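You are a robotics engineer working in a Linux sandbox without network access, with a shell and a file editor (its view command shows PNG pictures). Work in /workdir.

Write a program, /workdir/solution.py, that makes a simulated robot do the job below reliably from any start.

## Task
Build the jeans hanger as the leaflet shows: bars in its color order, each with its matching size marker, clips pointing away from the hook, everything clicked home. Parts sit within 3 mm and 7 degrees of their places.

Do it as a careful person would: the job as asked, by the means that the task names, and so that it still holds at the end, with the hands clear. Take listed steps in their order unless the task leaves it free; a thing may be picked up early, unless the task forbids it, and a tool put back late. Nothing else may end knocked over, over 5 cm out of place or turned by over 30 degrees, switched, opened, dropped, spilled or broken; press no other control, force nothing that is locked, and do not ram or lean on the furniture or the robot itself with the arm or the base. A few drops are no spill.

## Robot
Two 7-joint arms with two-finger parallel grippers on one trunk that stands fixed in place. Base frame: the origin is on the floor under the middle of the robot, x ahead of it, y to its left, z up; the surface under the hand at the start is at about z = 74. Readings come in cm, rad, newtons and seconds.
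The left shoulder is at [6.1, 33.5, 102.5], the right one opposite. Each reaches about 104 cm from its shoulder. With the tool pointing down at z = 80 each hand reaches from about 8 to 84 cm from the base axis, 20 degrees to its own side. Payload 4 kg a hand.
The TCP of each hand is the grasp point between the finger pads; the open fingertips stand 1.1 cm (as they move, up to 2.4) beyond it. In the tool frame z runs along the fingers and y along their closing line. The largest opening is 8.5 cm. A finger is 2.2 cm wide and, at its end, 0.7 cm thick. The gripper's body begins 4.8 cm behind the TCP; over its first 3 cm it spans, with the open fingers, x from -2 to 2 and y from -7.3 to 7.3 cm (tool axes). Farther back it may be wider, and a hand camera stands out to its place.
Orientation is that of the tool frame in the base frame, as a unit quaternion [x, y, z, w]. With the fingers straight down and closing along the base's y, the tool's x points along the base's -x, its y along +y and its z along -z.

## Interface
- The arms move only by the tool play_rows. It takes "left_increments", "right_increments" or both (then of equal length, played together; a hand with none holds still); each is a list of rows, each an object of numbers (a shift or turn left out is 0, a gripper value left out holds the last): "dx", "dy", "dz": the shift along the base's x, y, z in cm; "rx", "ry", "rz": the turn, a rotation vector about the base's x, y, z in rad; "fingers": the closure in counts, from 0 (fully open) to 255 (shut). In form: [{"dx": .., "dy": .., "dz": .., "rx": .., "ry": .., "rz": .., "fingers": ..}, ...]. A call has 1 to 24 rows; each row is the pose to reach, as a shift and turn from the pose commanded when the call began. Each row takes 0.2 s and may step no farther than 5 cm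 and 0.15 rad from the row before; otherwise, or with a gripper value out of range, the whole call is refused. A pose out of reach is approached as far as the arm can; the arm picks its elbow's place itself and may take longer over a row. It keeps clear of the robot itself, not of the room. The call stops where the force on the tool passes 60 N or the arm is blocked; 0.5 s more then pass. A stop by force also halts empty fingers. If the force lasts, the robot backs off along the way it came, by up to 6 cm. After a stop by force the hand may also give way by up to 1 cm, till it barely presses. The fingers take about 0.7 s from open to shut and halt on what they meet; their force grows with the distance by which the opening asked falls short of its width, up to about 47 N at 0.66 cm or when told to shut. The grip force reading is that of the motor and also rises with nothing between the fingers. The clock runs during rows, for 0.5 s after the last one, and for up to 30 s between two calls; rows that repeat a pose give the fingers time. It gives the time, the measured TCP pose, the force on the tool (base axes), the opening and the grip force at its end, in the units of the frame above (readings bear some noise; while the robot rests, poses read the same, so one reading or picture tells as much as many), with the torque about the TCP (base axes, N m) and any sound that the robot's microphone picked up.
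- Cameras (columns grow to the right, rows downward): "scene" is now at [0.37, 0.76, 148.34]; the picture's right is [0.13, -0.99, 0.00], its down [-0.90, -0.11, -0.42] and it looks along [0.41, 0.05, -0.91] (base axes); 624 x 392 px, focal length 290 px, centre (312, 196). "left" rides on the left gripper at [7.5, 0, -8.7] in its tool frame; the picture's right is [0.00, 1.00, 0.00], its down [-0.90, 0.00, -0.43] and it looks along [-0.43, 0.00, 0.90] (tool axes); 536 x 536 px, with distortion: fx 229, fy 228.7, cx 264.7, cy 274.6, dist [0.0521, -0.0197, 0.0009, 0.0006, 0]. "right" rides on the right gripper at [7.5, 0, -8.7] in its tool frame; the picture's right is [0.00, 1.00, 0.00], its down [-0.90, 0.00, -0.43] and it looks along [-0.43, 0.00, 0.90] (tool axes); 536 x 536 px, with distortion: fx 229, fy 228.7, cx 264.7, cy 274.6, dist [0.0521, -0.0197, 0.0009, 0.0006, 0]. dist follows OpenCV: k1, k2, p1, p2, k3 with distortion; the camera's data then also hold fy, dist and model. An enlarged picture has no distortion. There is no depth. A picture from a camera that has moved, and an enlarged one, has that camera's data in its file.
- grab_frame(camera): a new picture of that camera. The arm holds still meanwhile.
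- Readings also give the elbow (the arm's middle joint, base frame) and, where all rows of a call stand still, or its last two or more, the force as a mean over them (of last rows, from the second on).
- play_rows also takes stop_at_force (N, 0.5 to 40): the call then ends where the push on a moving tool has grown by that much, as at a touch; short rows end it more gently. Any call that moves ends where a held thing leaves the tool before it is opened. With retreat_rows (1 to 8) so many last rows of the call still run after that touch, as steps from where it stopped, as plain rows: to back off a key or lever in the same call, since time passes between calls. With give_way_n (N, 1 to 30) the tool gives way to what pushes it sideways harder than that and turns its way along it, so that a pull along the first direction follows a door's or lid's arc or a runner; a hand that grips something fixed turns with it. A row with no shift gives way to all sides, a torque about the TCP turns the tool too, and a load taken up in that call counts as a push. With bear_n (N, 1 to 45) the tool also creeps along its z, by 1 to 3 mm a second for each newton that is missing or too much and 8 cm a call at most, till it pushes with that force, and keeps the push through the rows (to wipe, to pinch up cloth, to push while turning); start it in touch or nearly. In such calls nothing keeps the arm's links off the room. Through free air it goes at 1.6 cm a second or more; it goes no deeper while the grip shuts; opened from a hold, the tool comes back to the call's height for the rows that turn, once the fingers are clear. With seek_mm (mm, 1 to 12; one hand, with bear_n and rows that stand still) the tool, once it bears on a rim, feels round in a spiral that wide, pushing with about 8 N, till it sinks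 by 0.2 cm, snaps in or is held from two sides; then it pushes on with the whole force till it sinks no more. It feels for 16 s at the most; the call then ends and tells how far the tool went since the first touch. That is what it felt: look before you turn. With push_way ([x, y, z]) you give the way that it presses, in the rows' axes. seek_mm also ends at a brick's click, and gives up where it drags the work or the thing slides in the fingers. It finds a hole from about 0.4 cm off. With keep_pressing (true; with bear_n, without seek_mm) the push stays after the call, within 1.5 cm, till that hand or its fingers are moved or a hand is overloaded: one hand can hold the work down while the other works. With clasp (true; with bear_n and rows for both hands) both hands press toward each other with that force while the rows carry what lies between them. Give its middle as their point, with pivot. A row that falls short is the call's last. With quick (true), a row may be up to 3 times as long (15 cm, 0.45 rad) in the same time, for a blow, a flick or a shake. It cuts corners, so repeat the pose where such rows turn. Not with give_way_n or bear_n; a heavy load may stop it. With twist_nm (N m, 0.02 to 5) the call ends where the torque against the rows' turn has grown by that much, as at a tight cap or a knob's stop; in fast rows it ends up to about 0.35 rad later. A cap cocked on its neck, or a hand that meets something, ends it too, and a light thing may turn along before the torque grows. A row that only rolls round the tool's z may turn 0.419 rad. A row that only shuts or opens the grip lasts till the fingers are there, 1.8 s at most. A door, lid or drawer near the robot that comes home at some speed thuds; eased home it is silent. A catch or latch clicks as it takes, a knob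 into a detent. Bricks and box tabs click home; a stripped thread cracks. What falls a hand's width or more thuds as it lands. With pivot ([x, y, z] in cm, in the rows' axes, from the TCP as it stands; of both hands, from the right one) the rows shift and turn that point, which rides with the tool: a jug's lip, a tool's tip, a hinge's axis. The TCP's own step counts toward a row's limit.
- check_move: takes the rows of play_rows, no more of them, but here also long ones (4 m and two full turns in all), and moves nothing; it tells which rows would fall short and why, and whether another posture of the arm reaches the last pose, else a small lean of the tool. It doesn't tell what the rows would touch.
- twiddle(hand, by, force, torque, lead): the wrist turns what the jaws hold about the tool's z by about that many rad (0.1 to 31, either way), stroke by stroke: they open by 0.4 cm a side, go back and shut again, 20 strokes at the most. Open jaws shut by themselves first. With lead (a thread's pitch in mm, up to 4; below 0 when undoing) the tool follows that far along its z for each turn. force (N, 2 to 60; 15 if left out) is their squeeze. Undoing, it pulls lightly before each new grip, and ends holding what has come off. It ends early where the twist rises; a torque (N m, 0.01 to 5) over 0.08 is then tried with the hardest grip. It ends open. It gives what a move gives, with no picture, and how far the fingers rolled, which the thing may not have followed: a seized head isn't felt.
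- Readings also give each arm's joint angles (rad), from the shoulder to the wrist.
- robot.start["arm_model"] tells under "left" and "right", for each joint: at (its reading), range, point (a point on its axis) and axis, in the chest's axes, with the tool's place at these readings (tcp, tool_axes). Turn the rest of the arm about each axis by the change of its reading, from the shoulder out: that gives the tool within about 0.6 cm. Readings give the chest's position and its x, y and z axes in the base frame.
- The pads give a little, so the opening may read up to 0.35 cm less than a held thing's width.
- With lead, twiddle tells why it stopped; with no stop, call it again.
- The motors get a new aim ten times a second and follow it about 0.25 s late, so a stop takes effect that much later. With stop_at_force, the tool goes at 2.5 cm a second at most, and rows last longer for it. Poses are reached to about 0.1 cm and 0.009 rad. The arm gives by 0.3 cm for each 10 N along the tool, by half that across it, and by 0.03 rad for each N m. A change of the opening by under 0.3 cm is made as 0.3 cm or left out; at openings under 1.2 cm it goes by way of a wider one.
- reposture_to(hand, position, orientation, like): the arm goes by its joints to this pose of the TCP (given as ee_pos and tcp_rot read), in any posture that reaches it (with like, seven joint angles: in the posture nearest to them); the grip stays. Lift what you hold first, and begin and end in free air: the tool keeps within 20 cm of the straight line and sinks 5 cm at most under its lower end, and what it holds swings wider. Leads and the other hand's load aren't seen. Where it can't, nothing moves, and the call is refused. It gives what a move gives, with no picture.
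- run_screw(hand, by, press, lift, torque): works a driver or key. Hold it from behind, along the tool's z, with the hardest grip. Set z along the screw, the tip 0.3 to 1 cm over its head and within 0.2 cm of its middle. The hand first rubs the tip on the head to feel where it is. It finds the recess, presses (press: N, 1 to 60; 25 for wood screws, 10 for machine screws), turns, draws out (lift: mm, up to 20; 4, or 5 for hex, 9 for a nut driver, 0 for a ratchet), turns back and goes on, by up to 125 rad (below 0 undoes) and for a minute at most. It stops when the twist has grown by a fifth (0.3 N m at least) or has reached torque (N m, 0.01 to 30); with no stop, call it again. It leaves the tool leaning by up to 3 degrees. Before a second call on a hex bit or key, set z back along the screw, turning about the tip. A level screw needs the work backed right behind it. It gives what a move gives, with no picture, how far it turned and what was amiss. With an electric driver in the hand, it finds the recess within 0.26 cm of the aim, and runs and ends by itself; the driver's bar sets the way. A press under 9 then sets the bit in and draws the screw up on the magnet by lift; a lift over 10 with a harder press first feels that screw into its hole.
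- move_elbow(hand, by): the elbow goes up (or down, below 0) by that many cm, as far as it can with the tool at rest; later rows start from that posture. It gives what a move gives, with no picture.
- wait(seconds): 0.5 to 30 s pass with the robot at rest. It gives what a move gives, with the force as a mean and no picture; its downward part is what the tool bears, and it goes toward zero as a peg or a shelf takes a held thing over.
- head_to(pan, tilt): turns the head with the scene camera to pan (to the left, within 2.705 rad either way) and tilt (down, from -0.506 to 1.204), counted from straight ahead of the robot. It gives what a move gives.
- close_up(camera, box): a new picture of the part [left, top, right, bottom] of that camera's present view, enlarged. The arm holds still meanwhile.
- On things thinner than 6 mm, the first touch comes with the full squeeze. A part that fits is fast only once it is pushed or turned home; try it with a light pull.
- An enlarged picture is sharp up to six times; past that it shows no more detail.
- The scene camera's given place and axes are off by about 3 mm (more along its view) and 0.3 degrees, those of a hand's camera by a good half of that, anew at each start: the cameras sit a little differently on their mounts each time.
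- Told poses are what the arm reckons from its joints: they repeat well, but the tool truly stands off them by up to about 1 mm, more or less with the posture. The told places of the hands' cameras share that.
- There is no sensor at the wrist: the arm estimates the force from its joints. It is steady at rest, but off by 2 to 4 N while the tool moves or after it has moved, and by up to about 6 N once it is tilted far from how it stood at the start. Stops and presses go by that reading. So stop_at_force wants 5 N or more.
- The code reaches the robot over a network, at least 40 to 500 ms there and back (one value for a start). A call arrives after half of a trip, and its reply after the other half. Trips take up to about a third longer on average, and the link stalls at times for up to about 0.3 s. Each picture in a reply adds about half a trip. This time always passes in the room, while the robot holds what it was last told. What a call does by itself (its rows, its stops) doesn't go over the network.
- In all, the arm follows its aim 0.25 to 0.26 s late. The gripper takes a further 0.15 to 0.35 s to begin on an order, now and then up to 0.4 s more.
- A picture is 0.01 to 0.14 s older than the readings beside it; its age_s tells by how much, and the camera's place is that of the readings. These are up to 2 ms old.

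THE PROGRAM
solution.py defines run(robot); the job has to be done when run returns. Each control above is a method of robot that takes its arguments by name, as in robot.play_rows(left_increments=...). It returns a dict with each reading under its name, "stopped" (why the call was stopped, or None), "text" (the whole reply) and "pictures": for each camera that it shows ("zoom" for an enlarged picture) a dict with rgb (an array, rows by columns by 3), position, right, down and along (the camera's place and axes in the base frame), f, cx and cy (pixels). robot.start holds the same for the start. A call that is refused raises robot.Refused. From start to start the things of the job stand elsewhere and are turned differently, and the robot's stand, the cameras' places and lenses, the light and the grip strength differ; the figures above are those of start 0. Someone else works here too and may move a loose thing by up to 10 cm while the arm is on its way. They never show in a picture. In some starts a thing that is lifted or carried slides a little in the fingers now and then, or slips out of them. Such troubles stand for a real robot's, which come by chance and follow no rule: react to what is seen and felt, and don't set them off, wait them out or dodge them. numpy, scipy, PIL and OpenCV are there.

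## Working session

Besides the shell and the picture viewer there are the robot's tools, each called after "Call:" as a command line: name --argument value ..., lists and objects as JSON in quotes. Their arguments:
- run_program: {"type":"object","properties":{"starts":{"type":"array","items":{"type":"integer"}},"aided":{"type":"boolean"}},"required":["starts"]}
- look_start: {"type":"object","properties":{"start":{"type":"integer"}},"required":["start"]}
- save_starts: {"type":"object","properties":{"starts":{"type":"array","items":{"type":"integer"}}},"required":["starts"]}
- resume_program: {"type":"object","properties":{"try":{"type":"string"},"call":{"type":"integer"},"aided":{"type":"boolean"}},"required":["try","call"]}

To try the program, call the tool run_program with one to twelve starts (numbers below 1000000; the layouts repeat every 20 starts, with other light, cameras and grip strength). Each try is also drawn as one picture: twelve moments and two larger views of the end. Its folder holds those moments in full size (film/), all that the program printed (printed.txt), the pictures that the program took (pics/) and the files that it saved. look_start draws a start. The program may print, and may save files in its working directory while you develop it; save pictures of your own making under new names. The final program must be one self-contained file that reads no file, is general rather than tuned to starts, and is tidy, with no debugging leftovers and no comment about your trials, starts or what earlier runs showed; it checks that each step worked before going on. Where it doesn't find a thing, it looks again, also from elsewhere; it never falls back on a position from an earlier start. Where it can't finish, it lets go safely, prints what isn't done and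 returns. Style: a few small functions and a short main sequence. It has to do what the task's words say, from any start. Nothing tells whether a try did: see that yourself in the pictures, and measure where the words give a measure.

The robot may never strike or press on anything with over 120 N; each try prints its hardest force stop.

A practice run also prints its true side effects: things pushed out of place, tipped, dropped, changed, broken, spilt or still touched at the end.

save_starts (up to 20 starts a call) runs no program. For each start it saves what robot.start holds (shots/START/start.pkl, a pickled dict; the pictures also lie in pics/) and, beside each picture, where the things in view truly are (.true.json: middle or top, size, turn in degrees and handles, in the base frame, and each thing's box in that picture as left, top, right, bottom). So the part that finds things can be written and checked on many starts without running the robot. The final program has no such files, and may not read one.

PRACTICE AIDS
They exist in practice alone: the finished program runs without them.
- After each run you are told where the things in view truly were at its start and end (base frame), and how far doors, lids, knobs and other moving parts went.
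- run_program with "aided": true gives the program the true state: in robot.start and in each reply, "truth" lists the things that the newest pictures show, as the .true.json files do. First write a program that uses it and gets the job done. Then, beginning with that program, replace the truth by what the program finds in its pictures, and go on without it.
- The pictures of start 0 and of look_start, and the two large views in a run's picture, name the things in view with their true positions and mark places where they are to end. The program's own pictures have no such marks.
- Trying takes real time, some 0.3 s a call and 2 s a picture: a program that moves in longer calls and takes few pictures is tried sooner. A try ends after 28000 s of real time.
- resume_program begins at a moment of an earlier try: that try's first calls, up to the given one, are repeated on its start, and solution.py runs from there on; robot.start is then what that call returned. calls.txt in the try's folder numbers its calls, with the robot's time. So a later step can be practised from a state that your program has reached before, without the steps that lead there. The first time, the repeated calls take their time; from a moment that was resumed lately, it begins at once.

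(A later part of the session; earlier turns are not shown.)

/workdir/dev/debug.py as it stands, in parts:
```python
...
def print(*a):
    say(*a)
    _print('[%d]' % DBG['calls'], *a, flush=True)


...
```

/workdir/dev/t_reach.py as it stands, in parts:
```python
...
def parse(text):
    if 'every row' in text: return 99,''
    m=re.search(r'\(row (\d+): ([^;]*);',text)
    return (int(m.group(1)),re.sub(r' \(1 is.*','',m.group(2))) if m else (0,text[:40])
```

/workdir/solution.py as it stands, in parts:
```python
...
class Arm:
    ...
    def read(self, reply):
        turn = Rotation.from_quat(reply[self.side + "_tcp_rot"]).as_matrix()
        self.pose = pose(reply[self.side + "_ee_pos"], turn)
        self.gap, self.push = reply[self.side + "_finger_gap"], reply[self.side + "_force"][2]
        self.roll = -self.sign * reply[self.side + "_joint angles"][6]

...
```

```bash
cd /workdir && sed -n 900,1330p solution.py
```

```text
        trust = found.share and found.share + agreement(view, kind, part.colour, found.place)
        points = apply(found.place, kind.cloud)
        support = min(distance_to(known, points), points[:, 2].min() - ground)
        doubt = max(abs(support) - 0.15, 0) * (1 if support < 0 else 0.4)
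        results.append((trust - doubt, trust, tidied(kind, found.place)))
        score, trust, place = max(results, key=lambda result: result[0])
        if score > 1.35 or beside > 0:
            break
    return place, trust


def search(bench, part, whole, look):
    """Looks for a part all over a view, and closely at the likeliest spots."""
    kind, best = part.kind, (1, None)
    known = [blocks for blocks, other in zip(bench.blocks(), bench.others()) if other.colour == part.colour]
    tall = bench.standing[bench.standing[:, 2] > TABLE + 2.5, None] + box(-0.6, 0.6, -0.6, 0.6, -0.6, 0.6)
    likeness = whole.colours[part.colour] * whole.outline([bench.table]) * (1 - whole.outline(tall))
    for _ in range(6):
        likeness[cv2.dilate(whole.outline(np.concatenate([NOTHING, *known])), np.ones((3, 3))) > 0] = 0
        matches = outline_matches(whole, likeness, kind, WORK_MIDDLE, WORK_REACH, bench.level)
        if not matches or matches[0][0] < 0.13 or best[0] > 1.25:
            break
        spot, half = apply(matches[0][1], kind.middle), kind.length / 2 + 4
        place, trust = examine(bench, part, look(spot + box(-half, half, -half, half, 0, 0)), spot)
        best = max(best, (trust, place), key=lambda result: result[0])
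        known.append(apply(matches[0][1], kind.blocks))
    part.place = best[1]


def read_leaflet(view, spot):
    """The bars' colours from the hook outward as the leaflet's last panel shows them, or None."""
    paper = np.median(sample(view.rgb, view.pixels(level_grid(spot, (1, 10), spot[2], 3))), (0, 1))
    view.rgb = view.rgb * paper.mean() / paper
    scale, masks = view.scale(spot), [np.float32(view.colours[colour] > 0.6) for colour in COLOURS]
    window = (round(7 * scale), round(3 * scale))
    least = np.min([cv2.boxFilter(mask, -1, window, normalize=False) for mask in masks], 0)
    count, _, _, middles = cv2.connectedComponentsWithStats(np.uint8(least > 0.04 * scale ** 2))
    if count < 2:
        return None
    middle = max(middles[1:], key=lambda panel: panel[0])
    inked = [np.argwhere(mask)[:, ::-1] for mask in masks]
    strokes = np.array([np.median(ink[np.all(np.abs(ink - middle) < (5 * scale, 2 * scale), 1)], 0) for ink in inked])
    order = np.argsort(strokes[:, 0])
    pitch = (strokes[order[-1]] - strokes[order[0]]) / 3
    if np.abs(np.diff(strokes[order, 0]) - pitch[0]).max() > 0.25 * pitch[0]:
        return None
    beyond = strokes.mean(0) + np.array([[-2.58], [2.58]]) * pitch
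    left, right = sample(cv2.GaussianBlur(view.tone, (0, 0), 0.3 * scale), beyond[None])[0].sum(1)
    return [COLOURS[k] for k in (order if left < right else order[::-1])]


# ---------------------------------------------------------------- choosing grasps

LEANS = np.radians([0, -12, -24, 20, 48, 58])
BUILT_ROOM = planes_of(np.array([box(-13, 23, -16.5, 16.5, -9, 9), box(-27, -13, -7, 7, -9, 9)]))

Job = collections.namedtuple("Job", "kind colour seat")
Choice = collections.namedtuple("Choice", "parts seat direct")
Grasp = collections.namedtuple("Grasp", "cost arm tool width opening")
Plan = collections.namedtuple("Plan", "cost part grasp goal action")


@functools.lru_cache
def hand_shape(*gaps):
    blocks = np.concatenate([WRIST_BLOCKS, *map(hand_blocks, gaps)])
    return planes_of(blocks), blocks.reshape(-1, 3)


class Room:
    """What a hand has to keep clear of while it handles a part: things that stand, and the other, low parts."""

    def __init__(self, bench, part=None):
        self.bench = bench
        self.low = np.vstack([apply(other.place, other.kind.cloud) for other in bench.others(part)])
        self.taken = cKDTree(np.vstack([self.low, bench.standing])[:, :2])

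    def clearance(self, tool, *gaps, low=True):
        """How far the hand at these openings stays from the things around, counted up to 1 cm; 0 on the ground."""
        (planes, corners), least = hand_shape(*gaps), 1
        tips = apply(tool, corners)
        tips = tips[tips[:, 2] < self.bench.level + 0.25]
        if len(tips) and np.any((tips[:, 2] < TABLE + 0.3) | (self.bench.inside_board(tips) > -0.8)):
            return 0
        for points, margin in ((self.bench.standing, 0.5), (self.low, 0))[:1 + low]:
            local = apply(inverse(tool), points)
            local = local[np.all((local > corners.min(0) - 1.5) & (local < corners.max(0) + 1.5), 1)]
            least = min(least, depth_outside(planes, local).min() - margin) if len(local) else least
        return least

    def space_at(self, spots):
        """How far the spots lie from other things, from the finished hanger and from the board's edge."""
        from_hanger = depth_outside(BUILT_ROOM, apply(inverse(self.bench.frame.place), spots)).min(1) + 1
        return np.min([self.taken.query(spots[:, :2])[0], from_hanger, self.bench.inside_board(spots)], 0)

    def free_spots(self, kind, near):
        """Spots on the board that may have room for such a part: the near and roomy ones first."""
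        spots = level_grid(WORK_MIDDLE, WORK_REACH, self.bench.level, 0.6).reshape(-1, 3)
        space = self.space_at(spots)
        order = np.argsort(np.linalg.norm(spots - near, axis=1) - 12 * np.minimum(space, kind.length / 2 + 3))
        return spots[order[space[order] > 2.2]]


def bite(kind, hold, width):
    """How far both pads reach over the faces of a part with this pose in the hand."""
    x, y, z = apply(hold, kind.cloud).T
    under_pads = ((side * y > width / 2 - 0.2) & (np.abs(x) < 1.2) for side in (1, -1))
    return fingertip(width) - max(z[under].min(initial=9) for under in under_pads)


def grasp_along(room, arm, kind, place, grip, closing, approach):
    """The deepest and roomiest grasp with this closing line and approach, or None."""
    spot, axes, found = apply(place, grip.spot), np.column_stack([np.cross(closing, approach), closing, approach]), []
    for depth in (0.55, 0.35, 0.15, -0.1, -0.3, -0.5, -0.7):
        tool = pose(spot + (depth - fingertip(grip.width)) * approach, axes)
        if not arm.in_range(tool) or arm.tries(tool) > 1 or bite(kind, inverse(tool) @ place, grip.width) < 0.35:
            break
        for play in (1.2, 0.6):
            clear = room.clearance(tool, grip.width, grip.width + play)
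            cost = 3 * max(0.8 - clear, 0) + (1.2 - play) + 3 * (0.55 - depth) + arm.effort(tool)
            found += [Grasp(cost, arm, tool, grip.width, grip.width + play)] if clear > 0.1 else []
            if clear > 0.8:
                return min(found, key=lambda grasp: grasp.cost)
    return min(found, key=lambda grasp: grasp.cost, default=None)


def seating_plans(room, part, place, seat):
    """Ways to take a part that is about upright straight to its seat."""
    kind, grip = part.kind, part.kind.grips[0]
    for arm, flip, side in itertools.product(room.bench.arms, kind.flips, (1, -1)[:3 - len(kind.flips)]):
        taken = place @ flip
        closing = side * taken[:3, :3] @ grip.across
        grasp = place[2, 2] > 0.86 and grasp_along(room, arm, kind, taken, grip, closing, -taken[:3, 2])
        for seat_flip in kind.flips if grasp else ():
            tool = room.bench.frame.place @ seat @ seat_flip @ inverse(taken) @ grasp.tool
            if arm.in_range(tool) and room.clearance(tool, grip.width, low=False) > 0.5:
                cost = grasp.cost + 0.2 * abs(arm.twist(tool)) + 2 * max(arm.strain(tool), 0)
                yield Plan(cost, part, grasp, tool, "seat")


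def turning_grasps(room, kind, place):
    """Grasps of a part, each with the tool's and the part's pose when it is put down at the origin, by their cost."""
    options = []
    for arm, grip, side, lean in itertools.product(room.bench.arms, kind.grips, (1, -1), LEANS):
        closing = side * place[:3, :3] @ grip.across
        approach = apply(pose(turn=lean * closing), unit(closing * closing[2] - Z))
        grasp = abs(closing[2]) < 0.5 and grasp_along(room, arm, kind, place, grip, closing, approach)
        for last_lean in LEANS if grasp else ():
            tool = pose(turn=DOWN) @ pose(turn=last_lean * Y)
            held = tool @ inverse(grasp.tool) @ place
            (lying, tipping), heights = kind.settled(held), apply(held, kind.corners)[:, 2]
            fall = max(0, heights.min() + 0.3 - apply(tool, hand_shape(grip.width)[1])[:, 2].min())
            if tipping < kind.steadiness(lying) - 0.26 and fall < 0.5 and kind.can_rest(lying):
                risk = 4 * tipping + 4 * fall + abs(lean) + 0.3 * abs(last_lean) + 0.5 * np.ptp(heights)
                shift = -apply(held, kind.middle) * (1, 1, 0) + (0.05 + fall - heights.min()) * Z
                cost = grasp.cost + risk - 10 * lying[2, 2]
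                options.append((cost, grasp, nudged(tool, shift), kind.lying(lying, (0, 0), 0)))
    return sorted(options, key=lambda option: option[0])


def leads_on(room, part, seat, strain, place):
    """Whether the part could be seated from this pose, or at least be turned more upright, within this strain."""
    if place[2, 2] > 0.86:
        return any(cost < 4.4 * strain and grasp.arm.strain(grasp.tool) < strain and grasp.arm.strain(goal) < 1
                   for cost, _, grasp, goal, _ in seating_plans(room, part, place, seat))
    return any(lying[2, 2] > place[2, 2] + 0.5 and grasp.arm.strain(grasp.tool) < strain
               for _, grasp, _, lying in turning_grasps(room, part.kind, place))


def put_down_with(room, part, grasp, tool, lying, way, is_good):
    """The tool's pose for putting a part down anew with this grasp and the wrist rolled this way, or None."""
    arm, spots = grasp.arm, room.free_spots(part.kind, part.middle)
    for spot, twist in itertools.product(spots[::1 + len(spots) // 250], np.arange(0.1, 2.7, 0.4)):
        move = pose(spot, (arm.heading(pose(spot)) + way * twist + np.pi) * Z)
        goal, place = move @ tool, move @ lying
        anew = np.linalg.norm(spot - part.middle) + 7 * np.linalg.norm(turn_between(part.place, place)) > 6
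        if (anew and arm.strain(goal) < 0.5 and room.space_at(apply(place, part.kind.cloud)).min() > 0.9
                and room.clearance(goal, grasp.width, grasp.width + 1.2) > 0.7 and is_good(place)):
            return goal
    return None


def staging_plans(room, part, seat):
    """Ways to put a part down on a free spot of the board, more upright or easier to take than it is now."""
    for strain, (cost, grasp, tool, lying) in itertools.product((0.5, 1), turning_grasps(room, part.kind, part.place)):
        for way in np.copysign(1, grasp.arm.twist(grasp.tool)) * np.array([1, -1]):
            is_good = functools.partial(leads_on, room, part, seat, strain)
            goal = put_down_with(room, part, grasp, tool, lying, way, is_good)
            if goal is not None:
                yield Plan(cost, part, grasp, goal, "put down")


def way_out(room, part):
    """The direction in which a part gains the most room, going steadily away from all around it, and that gain."""
    points, options = apply(part.place, part.kind.cloud), []
    for angle in np.arange(24) * np.pi / 12:
        way = np.cos(angle) * X + np.sin(angle) * Y
        shifts = np.outer(np.arange(6) / 2, way)
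        gaps = np.minimum(room.taken.query((points + shifts[:, None])[..., :2])[0].min(1), 3)
        inside = np.minimum(room.bench.inside_board(part.middle + shifts), 2)
        end = np.cumprod((np.diff(gaps) > 0) & (np.diff(inside) >= 0)).sum()
        options.append((way, gaps[end] - gaps[0] - 0.05 * end))
    return max(options, key=lambda option: option[1])


def tumbling_plans(room, part):
    """Ways to tumble a hemmed-in part over to where it has more room, with the shut fingertips on its top."""
    (way, gain), points = way_out(room, part), apply(part.place, part.kind.points)
    top = np.r_[points.mean(0)[:2], points[:, 2].max()] + 0.4 * way
    for arm, yaw in itertools.product(room.bench.arms, np.arange(8) * np.pi / 4):
        tool = tool_pose(top + fingertip(0) * Z, np.arctan2(way[1], way[0]) + yaw)
        clear = min(room.clearance(tool, 0), room.clearance(nudged(tool, 1.5 * way), 0))
        if gain > 0.3 and clear > 0.05 and arm.in_range(tool) and arm.tries(tool) < 2:
            cost = arm.effort(tool) - 3 * clear
            yield Plan(cost, part, Grasp(cost, arm, tool, 0, 3.5), nudged(tool, 2.7 * way), "tumble")


def ease(room, part):
    return min((option[0] for option in turning_grasps(room, part.kind, part.place)), default=np.inf)


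def plans_for(bench, choice):
    """Ways to bring one of the chosen parts to the seat or else a step nearer to it, the best first."""
    rooms = [(Room(bench, part), part) for part in choice.parts]
    if choice.direct:
        straight = [plan for room, part in rooms for plan in seating_plans(room, part, part.place, choice.seat)]
        yield from sorted(straight, key=lambda plan: plan.cost)
    for room, part in sorted(rooms, key=lambda pair: ease(*pair)):
        yield from itertools.islice(staging_plans(room, part, choice.seat), 16)
    yield from sorted((plan for pair in rooms for plan in tumbling_plans(*pair)), key=lambda plan: plan.cost)


def matching(bench, job):
    return [part for part in bench.in_sight() if (part.kind, part.colour) == (job.kind, job.colour)]


def in_the_way(bench, job):
    """The loose parts that lie where this job's part, or the fingers that seat it, have to go."""
    margin = 0.5 + 1.9 * np.abs(job.kind.grips[0].across)
    low, high = job.kind.cloud.min(0) - margin, job.kind.cloud.max(0) + margin
    to_seat = inverse(bench.frame.place @ job.seat)
    clouds = {part: apply(to_seat @ part.place, part.kind.cloud) for part in bench.in_sight()}
    return [part for part, points in clouds.items() if np.any(np.all((points > low) & (points < high), 1))]


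def neighbours(bench, parts):
    """The other loose parts that lie close to these, the closest first."""
    blocks = [apply(part.place, part.kind.blocks) for part in parts]
    gaps = {other: distance_to(blocks, apply(other.place, other.kind.cloud)) for other in bench.in_sight()}
    return sorted((other for other in gaps if other not in parts and gaps[other] < 2.6), key=gaps.get)


def choices(bench, jobs):
    """What could be moved next, the most useful first: the jobs' parts or what blocks their seats, then neighbours.

    Clips go on from the hook outward, which leaves room for the fingers; other parts of a step go in any order."""
    for job in jobs[:1 if jobs[0].kind is CLIP else None]:
        wanted, blockers = matching(bench, job), in_the_way(bench, job)
        yield Choice(blockers or wanted, job.seat, len(blockers) < 2 and all(part in wanted for part in blockers))
    for other in neighbours(bench, matching(bench, jobs[0])):
        yield Choice([other], jobs[0].seat, False)


# ---------------------------------------------------------------- getting about, and looking round

def raised(tool, height):
    return nudged(tool, max(0, height - tool[2, 3]) * Z)


def routes(bench, start, goal):
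    """Ways between two poses, the low and direct ones first: each goes up, across and down."""
    for height in bench.level + np.array([7, 14, 21]):
        first, last = raised(start, height), raised(goal, height)
        middle = np.array([WORK_MIDDLE[0] - 4, (first[1, 3] + last[1, 3]) / 2, height])
        for via in ([], [pose(first[:3, 3], last[:3, :3])], [pose(last[:3, 3], first[:3, :3])],
                    [pose(middle, first[:3, :3]), pose(middle, last[:3, :3])]):
            yield [first, *via, last, goal]


def gate(bench, arm):
    """Where an arm changes between moving in rows, low over the work, and swinging high above it."""
    return tool_pose((46, 25 * arm.sign, bench.level + 21), np.pi)


def check_way(arm, arrived):
    check_held(arm)
    if not arrived:
        raise Trouble(f"the {arm.side} arm was stopped on its way")


def check_held(arm):
    if arm.part and arm.gap < arm.part.kind.narrowest - 0.5:
        name, arm.part = arm.part.name, None
        raise Trouble(f"the {name} slipped out of the fingers")


def descend(bench, arm):
    if arm.aloft:
        check_way(arm, arm.swing(gate(bench, arm)))
        arm.aloft = False


def steer(bench, arm, goal, gap=None):
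    """Moves a hand and what it holds over the parts and round whatever stands."""
    room, standing, gaps = Room(bench), cKDTree(bench.standing), {round(arm.gap, 1), round(gap or arm.gap, 1)}

    def margins(tool):
        load = standing.query(apply(tool @ arm.hold, arm.part.kind.cloud))[0].min() - 1 if arm.part else 1
        return np.minimum([room.clearance(tool, *gaps, low=False), load, (arm.span(tool) - 25) / 4,
                           (72 - arm.span(tool)) / 4, 4 * arm.slant(tool)], 1)

    def shortfall(route):
        return np.maximum(needed - np.min([margins(tool) for tool in arm.path(route, 2, 0.1)], 0), 0).sum()

    descend(bench, arm)
    needed = np.minimum(margins(arm.aim), margins(goal)) - 0.1
    route = next((route for route in routes(bench, arm.aim, goal) if not shortfall(route)), None)
    check_way(arm, arm.move(*(route or min(routes(bench, arm.aim, goal), key=shortfall)), gap=gap, step=3.5))


def rise(bench, arm):
    if not arm.aloft:
        try:
            steer(bench, arm, gate(bench, arm))
        except Trouble:
            arm.move(raised(arm.aim, bench.level + 21))
    arm.aloft = True


def soar(bench, arm, goal):
    """Rises clear of the work and swings to a pose high above the table."""
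    rise(bench, arm)
    check_way(arm, arm.swing(goal))


def park(bench, but=None):
    """Takes the arms out of the way and out of the scene camera's view."""
    for arm in bench.arms[::-1]:
        if arm is not but and not arm.parked:
            soar(bench, arm, tool_pose((28, arm.sign * 72, bench.level + 21), arm.sign * 0.75 * np.pi))
            arm.parked = True


def travel(bench, arm, goal, gap=None):
    park(bench, but=arm)
    steer(bench, arm, goal, gap)


def lookouts(bench):
    """Gives the scene camera's way of taking pictures, and then a hand camera's from one place after another."""
    park(bench)
    yield bench.scene.close_up
    places = (48, 8, 0.7), (36, 8, 0), (36, 42, 0), (50, 35, 0.7)
    for arm, (x, y, lean) in itertools.product(bench.arms[::-1], places):
        park(bench, but=arm)
        soar(bench, arm, tool_pose((x, arm.sign * y, TABLE + 26), np.pi, -lean * Y))
        arm.grip(WIDE_OPEN)
        yield arm.look


def first_found(bench, name, finder):
    """What the finder makes of the first lookout from which it sees anything."""
    for look in lookouts(bench):
        found = finder(look)
        if found is not None:
            return found
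    raise Trouble(f"the {name} can't be made out")


def find_parts(bench):
    """Finds the frame and all loose parts afresh."""
    bench.set_frame(first_found(bench, "frame", functools.partial(find_frame, bench)))
    for part in bench.loose():
        part.place = None
    for look in lookouts(bench):
        whole = look(WORK_AREA)
        for part in bench.loose():
            if part.place is None:
                search(bench, part, whole, look)
        if bench.in_sight() == bench.loose():
            return


def look_round(bench, arm):
    """Looks over this arm's side of the table, calibrates its camera and measures the frame with it.

    Gives the points of whatever stands there, and the frame's pose or None."""
    (x, y, _), yaw, views = bench.frame.middle, arm.sign * np.pi / 2, []
    outlook = tool_pose((x + 5, y + 24 * arm.sign - 10, TABLE + 32), yaw, -0.4 * Y)
    park(bench, but=arm)
    for shift in ((0, 0, 0), (0, -5 * arm.sign, 0), (-4.5, 0, -2)):
        soar(bench, arm, nudged(outlook, shift))
        views.append(arm.look())
    for shift in (-9, -5, -13):
        travel(bench, arm, tool_pose((x, y + shift * arm.sign, bench.level + 13), yaw), 6)
        if arm.calibrate():
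            break
    travel(bench, arm, tool_pose((x, y - 2, bench.level + 15), yaw), WIDE_OPEN)
    frame = find_frame(bench, arm.look)
    return standing_points(views, TABLE + 4.5), frame


def survey(bench):
    """Learns the table: the frame, the board, whatever stands around, and where the cameras truly sit."""
    park(bench)
    bench.robot.head_to(pan=0, tilt=0.89)
    bench.scene = Camera(bench.robot, "scene", bench.robot.grab_frame(camera="scene")["pictures"]["scene"])
    bench.set_frame(first_found(bench, "frame", functools.partial(find_frame, bench)))
    find_surfaces(bench)
    points, frames = zip(*(look_round(bench, arm) for arm in bench.arms))
    frames = [place for place in frames if place is not None]
    if not frames:
        raise Trouble("the hands' cameras don't see the frame")
    bench.standing, bench.level = columns_under(np.vstack(points), TABLE), np.mean([place[2, 3] for place in frames])
    bench.set_frame(frames[-1])
    park(bench)
    seen = find_frame(bench, bench.scene.close_up)
    if seen is not None and np.linalg.norm((seen - bench.frame.place)[:3, 3]) < 2:
        bench.scene.correct(bench.scene.whole, seen, bench.frame.place)
        find_surfaces(bench)


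def colour_order(bench):
    """Reads the bars' order off the leaflet that stands behind the frame."""
    offset = bench.standing - bench.frame.middle
    sheet = bench.standing[(offset[:, 0] > 0) & (np.abs(offset[:, 1]) < 26) & (offset[:, 2] < 14)]
    if not len(sheet):
        raise Trouble("no leaflet stands behind the frame")
    spot = np.array([np.percentile(sheet[:, 0], 15), np.median(sheet[:, 1]), TABLE + 9])
    return first_found(bench, "leaflet", lambda look: read_leaflet(look(spot + box(0, 0, -24, 24, -10, 10)), spot))
```

```bash
cd /workdir && sed -n 1330,1700p solution.py
```

```text
# ---------------------------------------------------------------- taking parts and putting them down

def best_plan(bench, choice):
    """The best of the plans for the chosen parts that the robot can reach, or None."""
    for plan in plans_for(bench, choice):
        park(bench, but=plan.grasp.arm)
        descend(bench, plan.grasp.arm)
        if plan.grasp.arm.reaches(*(nudged(tool, up * Z) for tool in (plan.grasp.tool, plan.goal) for up in (6, 0, 6))):
            return plan
    return None


def look_at(bench, arm, part):
    """Measures a loose part and its neighbours from the hand."""
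    spot, half = part.middle, part.kind.length / 2 + 5
    view = arm.look(spot + box(-half, half, -half, half, 0, 0))
    place, trust = examine(bench, part, view, spot)
    if trust < 1.1:
        raise Trouble(f"the {part.name} isn't where it was")
    part.place = place
    for other in bench.in_sight():
        if other is not part and np.linalg.norm(other.middle - spot) < half + 2:
            found = fit([view], other.kind, other.place, slack=(0.5, 0.5, 0.1, 0.03, 0.03, 0.1), widest=0.5)
            other.place = found.place if found.share > 0.75 else other.place


def approach(bench, plan, choice):
    """Hovers over the planned grasp, looks at the part and plans anew from what it sees."""
    last = plan.grasp
    try:
        for _ in range(2):
            last = plan.grasp
            travel(bench, last.arm, nudged(last.tool, 6 * Z), last.opening)
            look_at(bench, last.arm, plan.part)
            plan = best_plan(bench, choice._replace(parts=[plan.part]))
            if plan is None or np.linalg.norm(turn_between(last.tool, plan.grasp.tool)) < 0.5:
                return plan
        return plan
    finally:
        last = plan.grasp if plan else last
        last.arm.tried.append(last.tool)


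def take(bench, part, grasp):
    """Grips the part and lifts it."""
    arm, closing = grasp.arm, grasp.tool[:3, 1]
    up = unit(Z - closing * closing[2])
    travel(bench, arm, nudged(grasp.tool, 5 * up), grasp.opening)
    arm.move(nudged(grasp.tool, 3 * up))
    if not arm.lower(3, 8, 0.45, up) and arm.pose[2, 3] > grasp.tool[2, 3] + 0.3:
        raise Trouble(f"the fingers met something beside the {part.name}")
    arm.grip(0)
    if not -0.4 < arm.gap - grasp.width < 0.2:
        arm.grip(grasp.opening)
        raise Trouble(f"the fingers missed the {part.name}")
    arm.part, arm.hold = part, inverse(arm.pose) @ part.place
    arm.hold[1, 3] = (inverse(grasp.tool) @ part.place)[1, 3]
    part.place = None
    arm.move(nudged(arm.aim, 5 * Z), step=2)
    check_held(arm)


def let_go(bench, arm, height):
    """Lowers the held part till it rests or the TCP is at this height, opens the fingers and rises."""
    part, kind = arm.part, arm.part.kind
    if not arm.lower(arm.aim[2, 3] - height, 6):
        arm.move(nudged(arm.aim, 0.1 * Z))
    resting = kind.settled(arm.pose @ arm.hold)[0]
    part.place, arm.part = kind.lying(resting, apply(resting, kind.middle), bench.level), None
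    arm.grip(min(arm.gap + 1.2, WIDE_OPEN))
    arm.move(nudged(arm.aim, 5 * Z), step=1.5)


def put_down(bench, arm, goal):
    travel(bench, arm, nudged(goal, 5 * Z))
    arm.move(nudged(goal, 2.4 * Z))
    check_held(arm)
    let_go(bench, arm, goal[2, 3])


def touch(arm, tool):
    """Shuts the fingers just over this pose and lowers them till they touch."""
    arm.move(nudged(tool, 1.2 * Z))
    arm.grip(0)
    arm.lower(2.2, 6, 0.2)


def tumble(bench, plan):
    """Strokes the top of the plan's part with the fingertips, which rolls it over by about half of the stroke."""
    arm, shift = plan.grasp.arm, (plan.goal - plan.grasp.tool)[:3, 3]
    travel(bench, arm, nudged(plan.grasp.tool, 4 * Z))
    touch(arm, plan.grasp.tool)
    arm.play([nudged(arm.aim, share * shift) for share in np.linspace(0, 1, 14)], bear_n=8, push_way=[0, 0, -1])
    arm.move(nudged(arm.pose, 4 * Z), step=1)
    plan.part.place = nudged(plan.part.place, shift / 2)


# ---------------------------------------------------------------- turning a bar that has rolled over

def roll_of(arm):
    """By how many quarter turns about the tool's x the held bar is rolled, as its collars show it."""
    view, held, axes = arm.look(apply(arm.pose, box(3, 8, -3, 3, 2, 3))), arm.pose @ arm.hold, arm.pose[:3, :3]
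    fits = {}
    for quarters in (0, 1, -1, 2):
        guesses = [nudged(held, 0.3 * slide * axes[:, 0], quarters * np.pi / 2 * axes[:, 0], apply(held, 0.6 * Z))
                   for slide in sorted(range(-4, 5), key=abs)]
        fits[quarters] = best_fit([view], COLLARED, guesses, 0.97, slack=(0.5, 0.05, 0.1, 0.01, 0.02, 0.01),
                                  axes=axes, widest=0.35)
    best = max(fits, key=lambda quarters: fits[quarters].merit - 6 * abs(quarters))
    return best if fits[best].share > 0.85 else 0


def hand_over(bench, giver, way):
    """Passes the held bar to the other hand, which takes it a quarter turn (`way`, 1 or -1) round its length."""
    taker, grip = bench.arms[giver is bench.arms[0]], pose(-apply(giver.hold, 0.6 * Z))
    middle = tool_pose((46, 0, bench.level + 12), np.pi / 2 * (1 + way * giver.sign) + 0.45 * way)
    travel(bench, giver, middle @ pose(turn=-way * np.pi / 4 * X) @ grip)
    grasp = giver.pose @ inverse(grip) @ pose(turn=way * np.pi / 2 * X) @ pose(turn=np.pi * Z) @ grip
    steer(bench, taker, grasp @ pose(-7 * Z), 3.5)
    if taker.move(grasp, step=1, stop_at_force=10):
        taker.grip(0)
    held = abs(taker.gap - giver.gap) < 0.15
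    if held:
        taker.part, taker.hold, giver.part = giver.part, giver.hold, None
    free = giver if held else taker
    free.grip(3.5)
    free.move(free.aim @ pose(-7 * Z), step=2)
    if not held:
        raise Trouble(f"the {taker.side} hand missed the bar")
    return taker


def right_way_up(bench, arm):
    """Passes the held bar from hand to hand till it is upright in the fingers, and gives the arm that holds it."""
    for _ in range(4):
        quarters = roll_of(arm)
        if not quarters:
            break
        arm = hand_over(bench, arm, int(np.sign(quarters)))
    return arm


# ---------------------------------------------------------------- seating parts

def sight_held(arm, views):
    """Measures how the part sits in the fingers, where it may have slid or turned."""
    axes, held = arm.pose[:3, :3], arm.pose @ arm.hold
    guesses = [nudged(held, 0.5 * axes @ way, turn * axes[:, 1], apply(arm.pose, 2 * Z))
               for turn in (0, 0.15, -0.15) for way in (0 * X, X, -X, Z, -Z)]
    found = best_fit(views, arm.part.kind, guesses, 0.93, slack=(0.5, 0.05, 0.5, 0.01, 0.2, 0.01),
                     axes=axes, widest=0.5)
    if found.share < 0.65:
        raise Trouble(f"the {arm.part.name} doesn't sit in the fingers as it should")
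    arm.hold = inverse(arm.pose) @ found.place


def sight_seat(bench, arm, seat):
    """Measures the held part and its seat in the same pictures, and gives the tool's pose that seats the part."""
    kind = arm.part.kind
    detail = box(6, 13, -4, 4, 2, 5) if kind is BAR else box(-3, 5, -4.2, 4.2, 2, 5)
    views = [arm.look(), arm.look(apply(arm.pose, detail))]
    sight_held(arm, views if kind is BAR else views[1:])
    cover = [apply(arm.pose @ arm.hold, kind.blocks)]
    frame = best_fit(views, FRAME, around(bench.frame.place, 0.5), 0.8, slack=(1, 1, 0.1, 0.003, 0.003, 0.05),
                     others=cover + bench.blocks(bench.frame), widest=0.5)
    if frame.share < (0.65 if kind in (HOOK, BAR) else 0.5):
        raise Trouble("the frame isn't where it was")
    bench.set_frame(frame.place)
    base = frame.place
    for bar in bench.parts:
        if kind is not BAR and bar.kind is BAR and bar.seat is not None and bar.seat[0, 3] == seat[0, 3]:
            found = fit(views[1:], BAR, base @ bar.seat, slack=(0.1, 0.1, 0.03, 0.001, 0.001, 0.002),
                        others=cover + bench.blocks(bar), widest=0.2)
            if found.share < 0.55:
                raise Trouble(f"the {bar.name} isn't where it was")
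            base = found.place @ inverse(bar.seat)
    return max(arm.poses_for(base @ seat), key=lambda tool: tool[:3, 0] @ arm.pose[:3, 0])


def line_up(bench, arm, goal, seat):
    """Brings the held part just over its seat by sight, and gives the tool's pose that seats it."""
    over = (arm.part.kind.drop + 0.7) * Z
    for _ in range(3):
        clear = arm.move(nudged(goal, over), step=1, stop_at_force=10)
        check_held(arm)
        if not clear:
            raise Trouble(f"something is in the way of the {arm.part.name}")
        last, goal = goal, sight_seat(bench, arm, seat)
        if np.abs(goal - last).max() < 0.6:
            break
    arm.move(nudged(goal, over))
    return goal


def insert(arm, goal):
    """Lowers the held part into its seat, feeling for it if it stands on the rim. Tells whether it went in."""
    drop = arm.part.kind.drop

    def is_in():
        return arm.clicked or arm.pose[2, 3] - goal[2, 3] < drop - 0.55

    arm.settle(nudged(goal, (drop + 0.25) * Z))
    arm.clicked = False
    arm.lower(drop + 0.4, 6, 0.2)
    for feel in ({}, {"seek_mm": 2.5}):
        if not is_in():
            arm.bear(10, **feel)
    if is_in() and not arm.clicked:
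        arm.move(pose(arm.pose[:3, 3], goal[:3, :3]))
        arm.bear(28)
    return is_in()


def press_home(arm, kind, place):
    """Presses on a part with the shut fingertips, harder and harder till it clicks."""
    top = apply(place, (0, kind.grips[0].spot[1], kind.corners[:, 2].max()))
    touch(arm, pose(top + fingertip(0) * Z, arm.aim[:3, :3]))
    for _ in range(20):
        if arm.clicked or arm.push > 50:
            break
        arm.move(nudged(arm.aim, -0.2 * Z))
    arm.move(nudged(arm.pose, 3 * Z), step=1)


def seat_part(bench, arm, goal, seat):
    """Carries the held part over its seat and clicks it home."""
    part = arm.part
    travel(bench, arm, nudged(goal, (part.kind.drop + 2.2) * Z))
    for _ in range(4):
        goal = line_up(bench, arm, goal, seat)
        if insert(arm, goal):
            break
    else:
        raise Trouble(f"the {part.name} doesn't find its seat")
    check_held(arm)
    part.place, arm.part = arm.pose @ arm.hold, None
    arm.grip(arm.gap + 0.55)
    arm.move(nudged(arm.aim, 4 * Z), step=1)
    if not arm.clicked:
        press_home(arm, part.kind, part.place)
    if not arm.clicked:
        raise Trouble(f"the {part.name} doesn't click")
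    part.seat, part.place = seat, bench.frame.place @ seat


# ---------------------------------------------------------------- the job

def put_back(bench, arm, tool):
    """Puts what the hand holds down at this pose, or else where it is."""
    if arm.part and arm.in_range(tool):
        with contextlib.suppress(Trouble):
            put_down(bench, arm, tool)
    if arm.part:
        let_go(bench, arm, tool[2, 3])


def carry_out(bench, plan, seat):
    """Takes the plan's part to its goal. If that fails, the part is put back."""
    arm, goal = plan.grasp.arm, plan.goal
    take(bench, plan.part, plan.grasp)
    try:
        if plan.action == "seat" and plan.part.kind is BAR:
            arm = right_way_up(bench, arm)
            goal = min(arm.poses_for(bench.frame.place @ seat), key=arm.effort)
        if plan.action == "seat":
            seat_part(bench, arm, goal, seat)
        else:
            put_down(bench, arm, goal)
    finally:
        for arm in bench.arms:
            put_back(bench, arm, plan.grasp.tool)


def next_plan(bench, jobs):
    """The most useful move for these jobs after a close look at its part (None if it is off then), and the seat."""
    for choice in choices(bench, jobs):
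        plan = best_plan(bench, choice)
        if plan:
            return approach(bench, plan, choice), choice.seat
    raise Trouble(f"no {jobs[0].colour} {jobs[0].kind.name} can be taken")


def advance(bench, jobs):
    """Moves one part for these jobs: to its seat if it can, or else to a better place."""
    for arm in filter(Arm.askew, bench.arms):
        rise(bench, arm)
    plan, seat = next_plan(bench, jobs)
    if plan and plan.action == "tumble":
        tumble(bench, plan)
    elif plan:
        carry_out(bench, plan, seat)


def fit_one(bench, jobs):
    """Moves parts till one of these jobs is done. After any trouble it looks at the whole table again."""
    lost, troubles = False, 0
    for arm in bench.arms:
        arm.tried.clear()
    for _ in range(20):
        try:
            if lost:
                find_parts(bench)
            lost = False
            advance(bench, jobs)
        except (Trouble, bench.robot.Refused) as trouble:
            print(f"Looking again: {trouble}.")
            lost, troubles = True, troubles + 1
        if len(open_jobs(bench, jobs)) < len(jobs):
            return
        if troubles > 8:
            break
    raise Trouble(f"a {jobs[0].kind.name} couldn't be fitted")


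def open_jobs(bench, jobs):
    return [job for job in jobs if all(part.seat is not job.seat for part in bench.parts)]


def steps_of(order):
    """The leaflet's steps, each a list of the parts to fit with their seats in the frame's axes."""
    bars = [Job(BAR, colour, pose((x, 0, 0.8))) for x, colour in zip(POCKETS, order)]
    return [[Job(HOOK, "black", pose((-15.25, 0, 0.4)))],
            bars[:2],
            bars[2:],
            [Job(CLIP, "black", pose((x, -CLIP_SEAT, 0.4))) for x in POCKETS],
            [Job(CLIP, "black", pose((x, CLIP_SEAT, 0.4))) for x in POCKETS],
            [Job(MARKER, colour, pose((x, 0, 0.4))) for x, colour in zip(POCKETS, order)]]


def run(robot):
    bench = Bench(robot)
    try:
        survey(bench)
        steps = steps_of(colour_order(bench))
        bench.parts = [Part(job.kind, job.colour) for step in steps[1:] + steps[:1] for job in step]
        find_parts(bench)
        for step in steps:
            for _ in step:
                fit_one(bench, open_jobs(bench, step))
        print("The hanger is built.")
    except (Trouble, robot.Refused) as trouble:
        print(f"Not finished: {trouble}. Not fitted: {', '.join(part.name for part in bench.loose()) or 'any part'}.")
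    with contextlib.suppress(Trouble, robot.Refused):
        park(bench)
```

```bash
cd /workdir && cat > dev/unused.py <<'EOF'
import ast, collections, re
src=open('/workdir/solution.py').read()
t=ast.parse(src)
defs=set()
for n in ast.walk(t):
    if isinstance(n,(ast.FunctionDef,ast.ClassDef)): defs.add(n.name)
    if isinstance(n,ast.Name) and isinstance(n.ctx,ast.Store): defs.add(n.id)
    if isinstance(n,ast.Attribute) and isinstance(n.ctx,ast.Store): defs.add(n.attr)
    if isinstance(n,ast.arg): defs.add(n.arg)
    if isinstance(n,ast.alias): defs.add((n.asname or n.name).split('.')[0])
loads=set()
for n in ast.walk(t):
    if isinstance(n,ast.Name) and isinstance(n.ctx,ast.Load): loads.add(n.id)
    if isinstance(n,ast.Attribute) and isinstance(n.ctx,ast.Load): loads.add(n.attr)
print('unused',sorted(defs-loads))
import builtins
names={n.id for n in ast.walk(t) if isinstance(n,ast.Name) and isinstance(n.ctx,ast.Load)}
print('undefined',sorted(names-defs-set(dir(builtins))))
for f in ast.walk(t):
    if isinstance(f,ast.FunctionDef):
        st={n.id for n in ast.walk(f) if isinstance(n,ast.Name) and isinstance(n.ctx,ast.Store)}|{a.arg for a in f.args.args}
        ld={n.id for n in ast.walk(f) if isinstance(n,ast.Name) and isinstance(n.ctx,ast.Load)}
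        u=st-ld-{'_','self'}
        if u: print(f.name,u)
EOF
python3 dev/unused.py; grep -n "note\|truth\|debug\|open(" solution.py; cp -r src dev/src_029; cp solution.py dev/solution_029.py
```

```text
unused ['_', 'run']
undefined ['trouble']
standing_points {'cost'}
```

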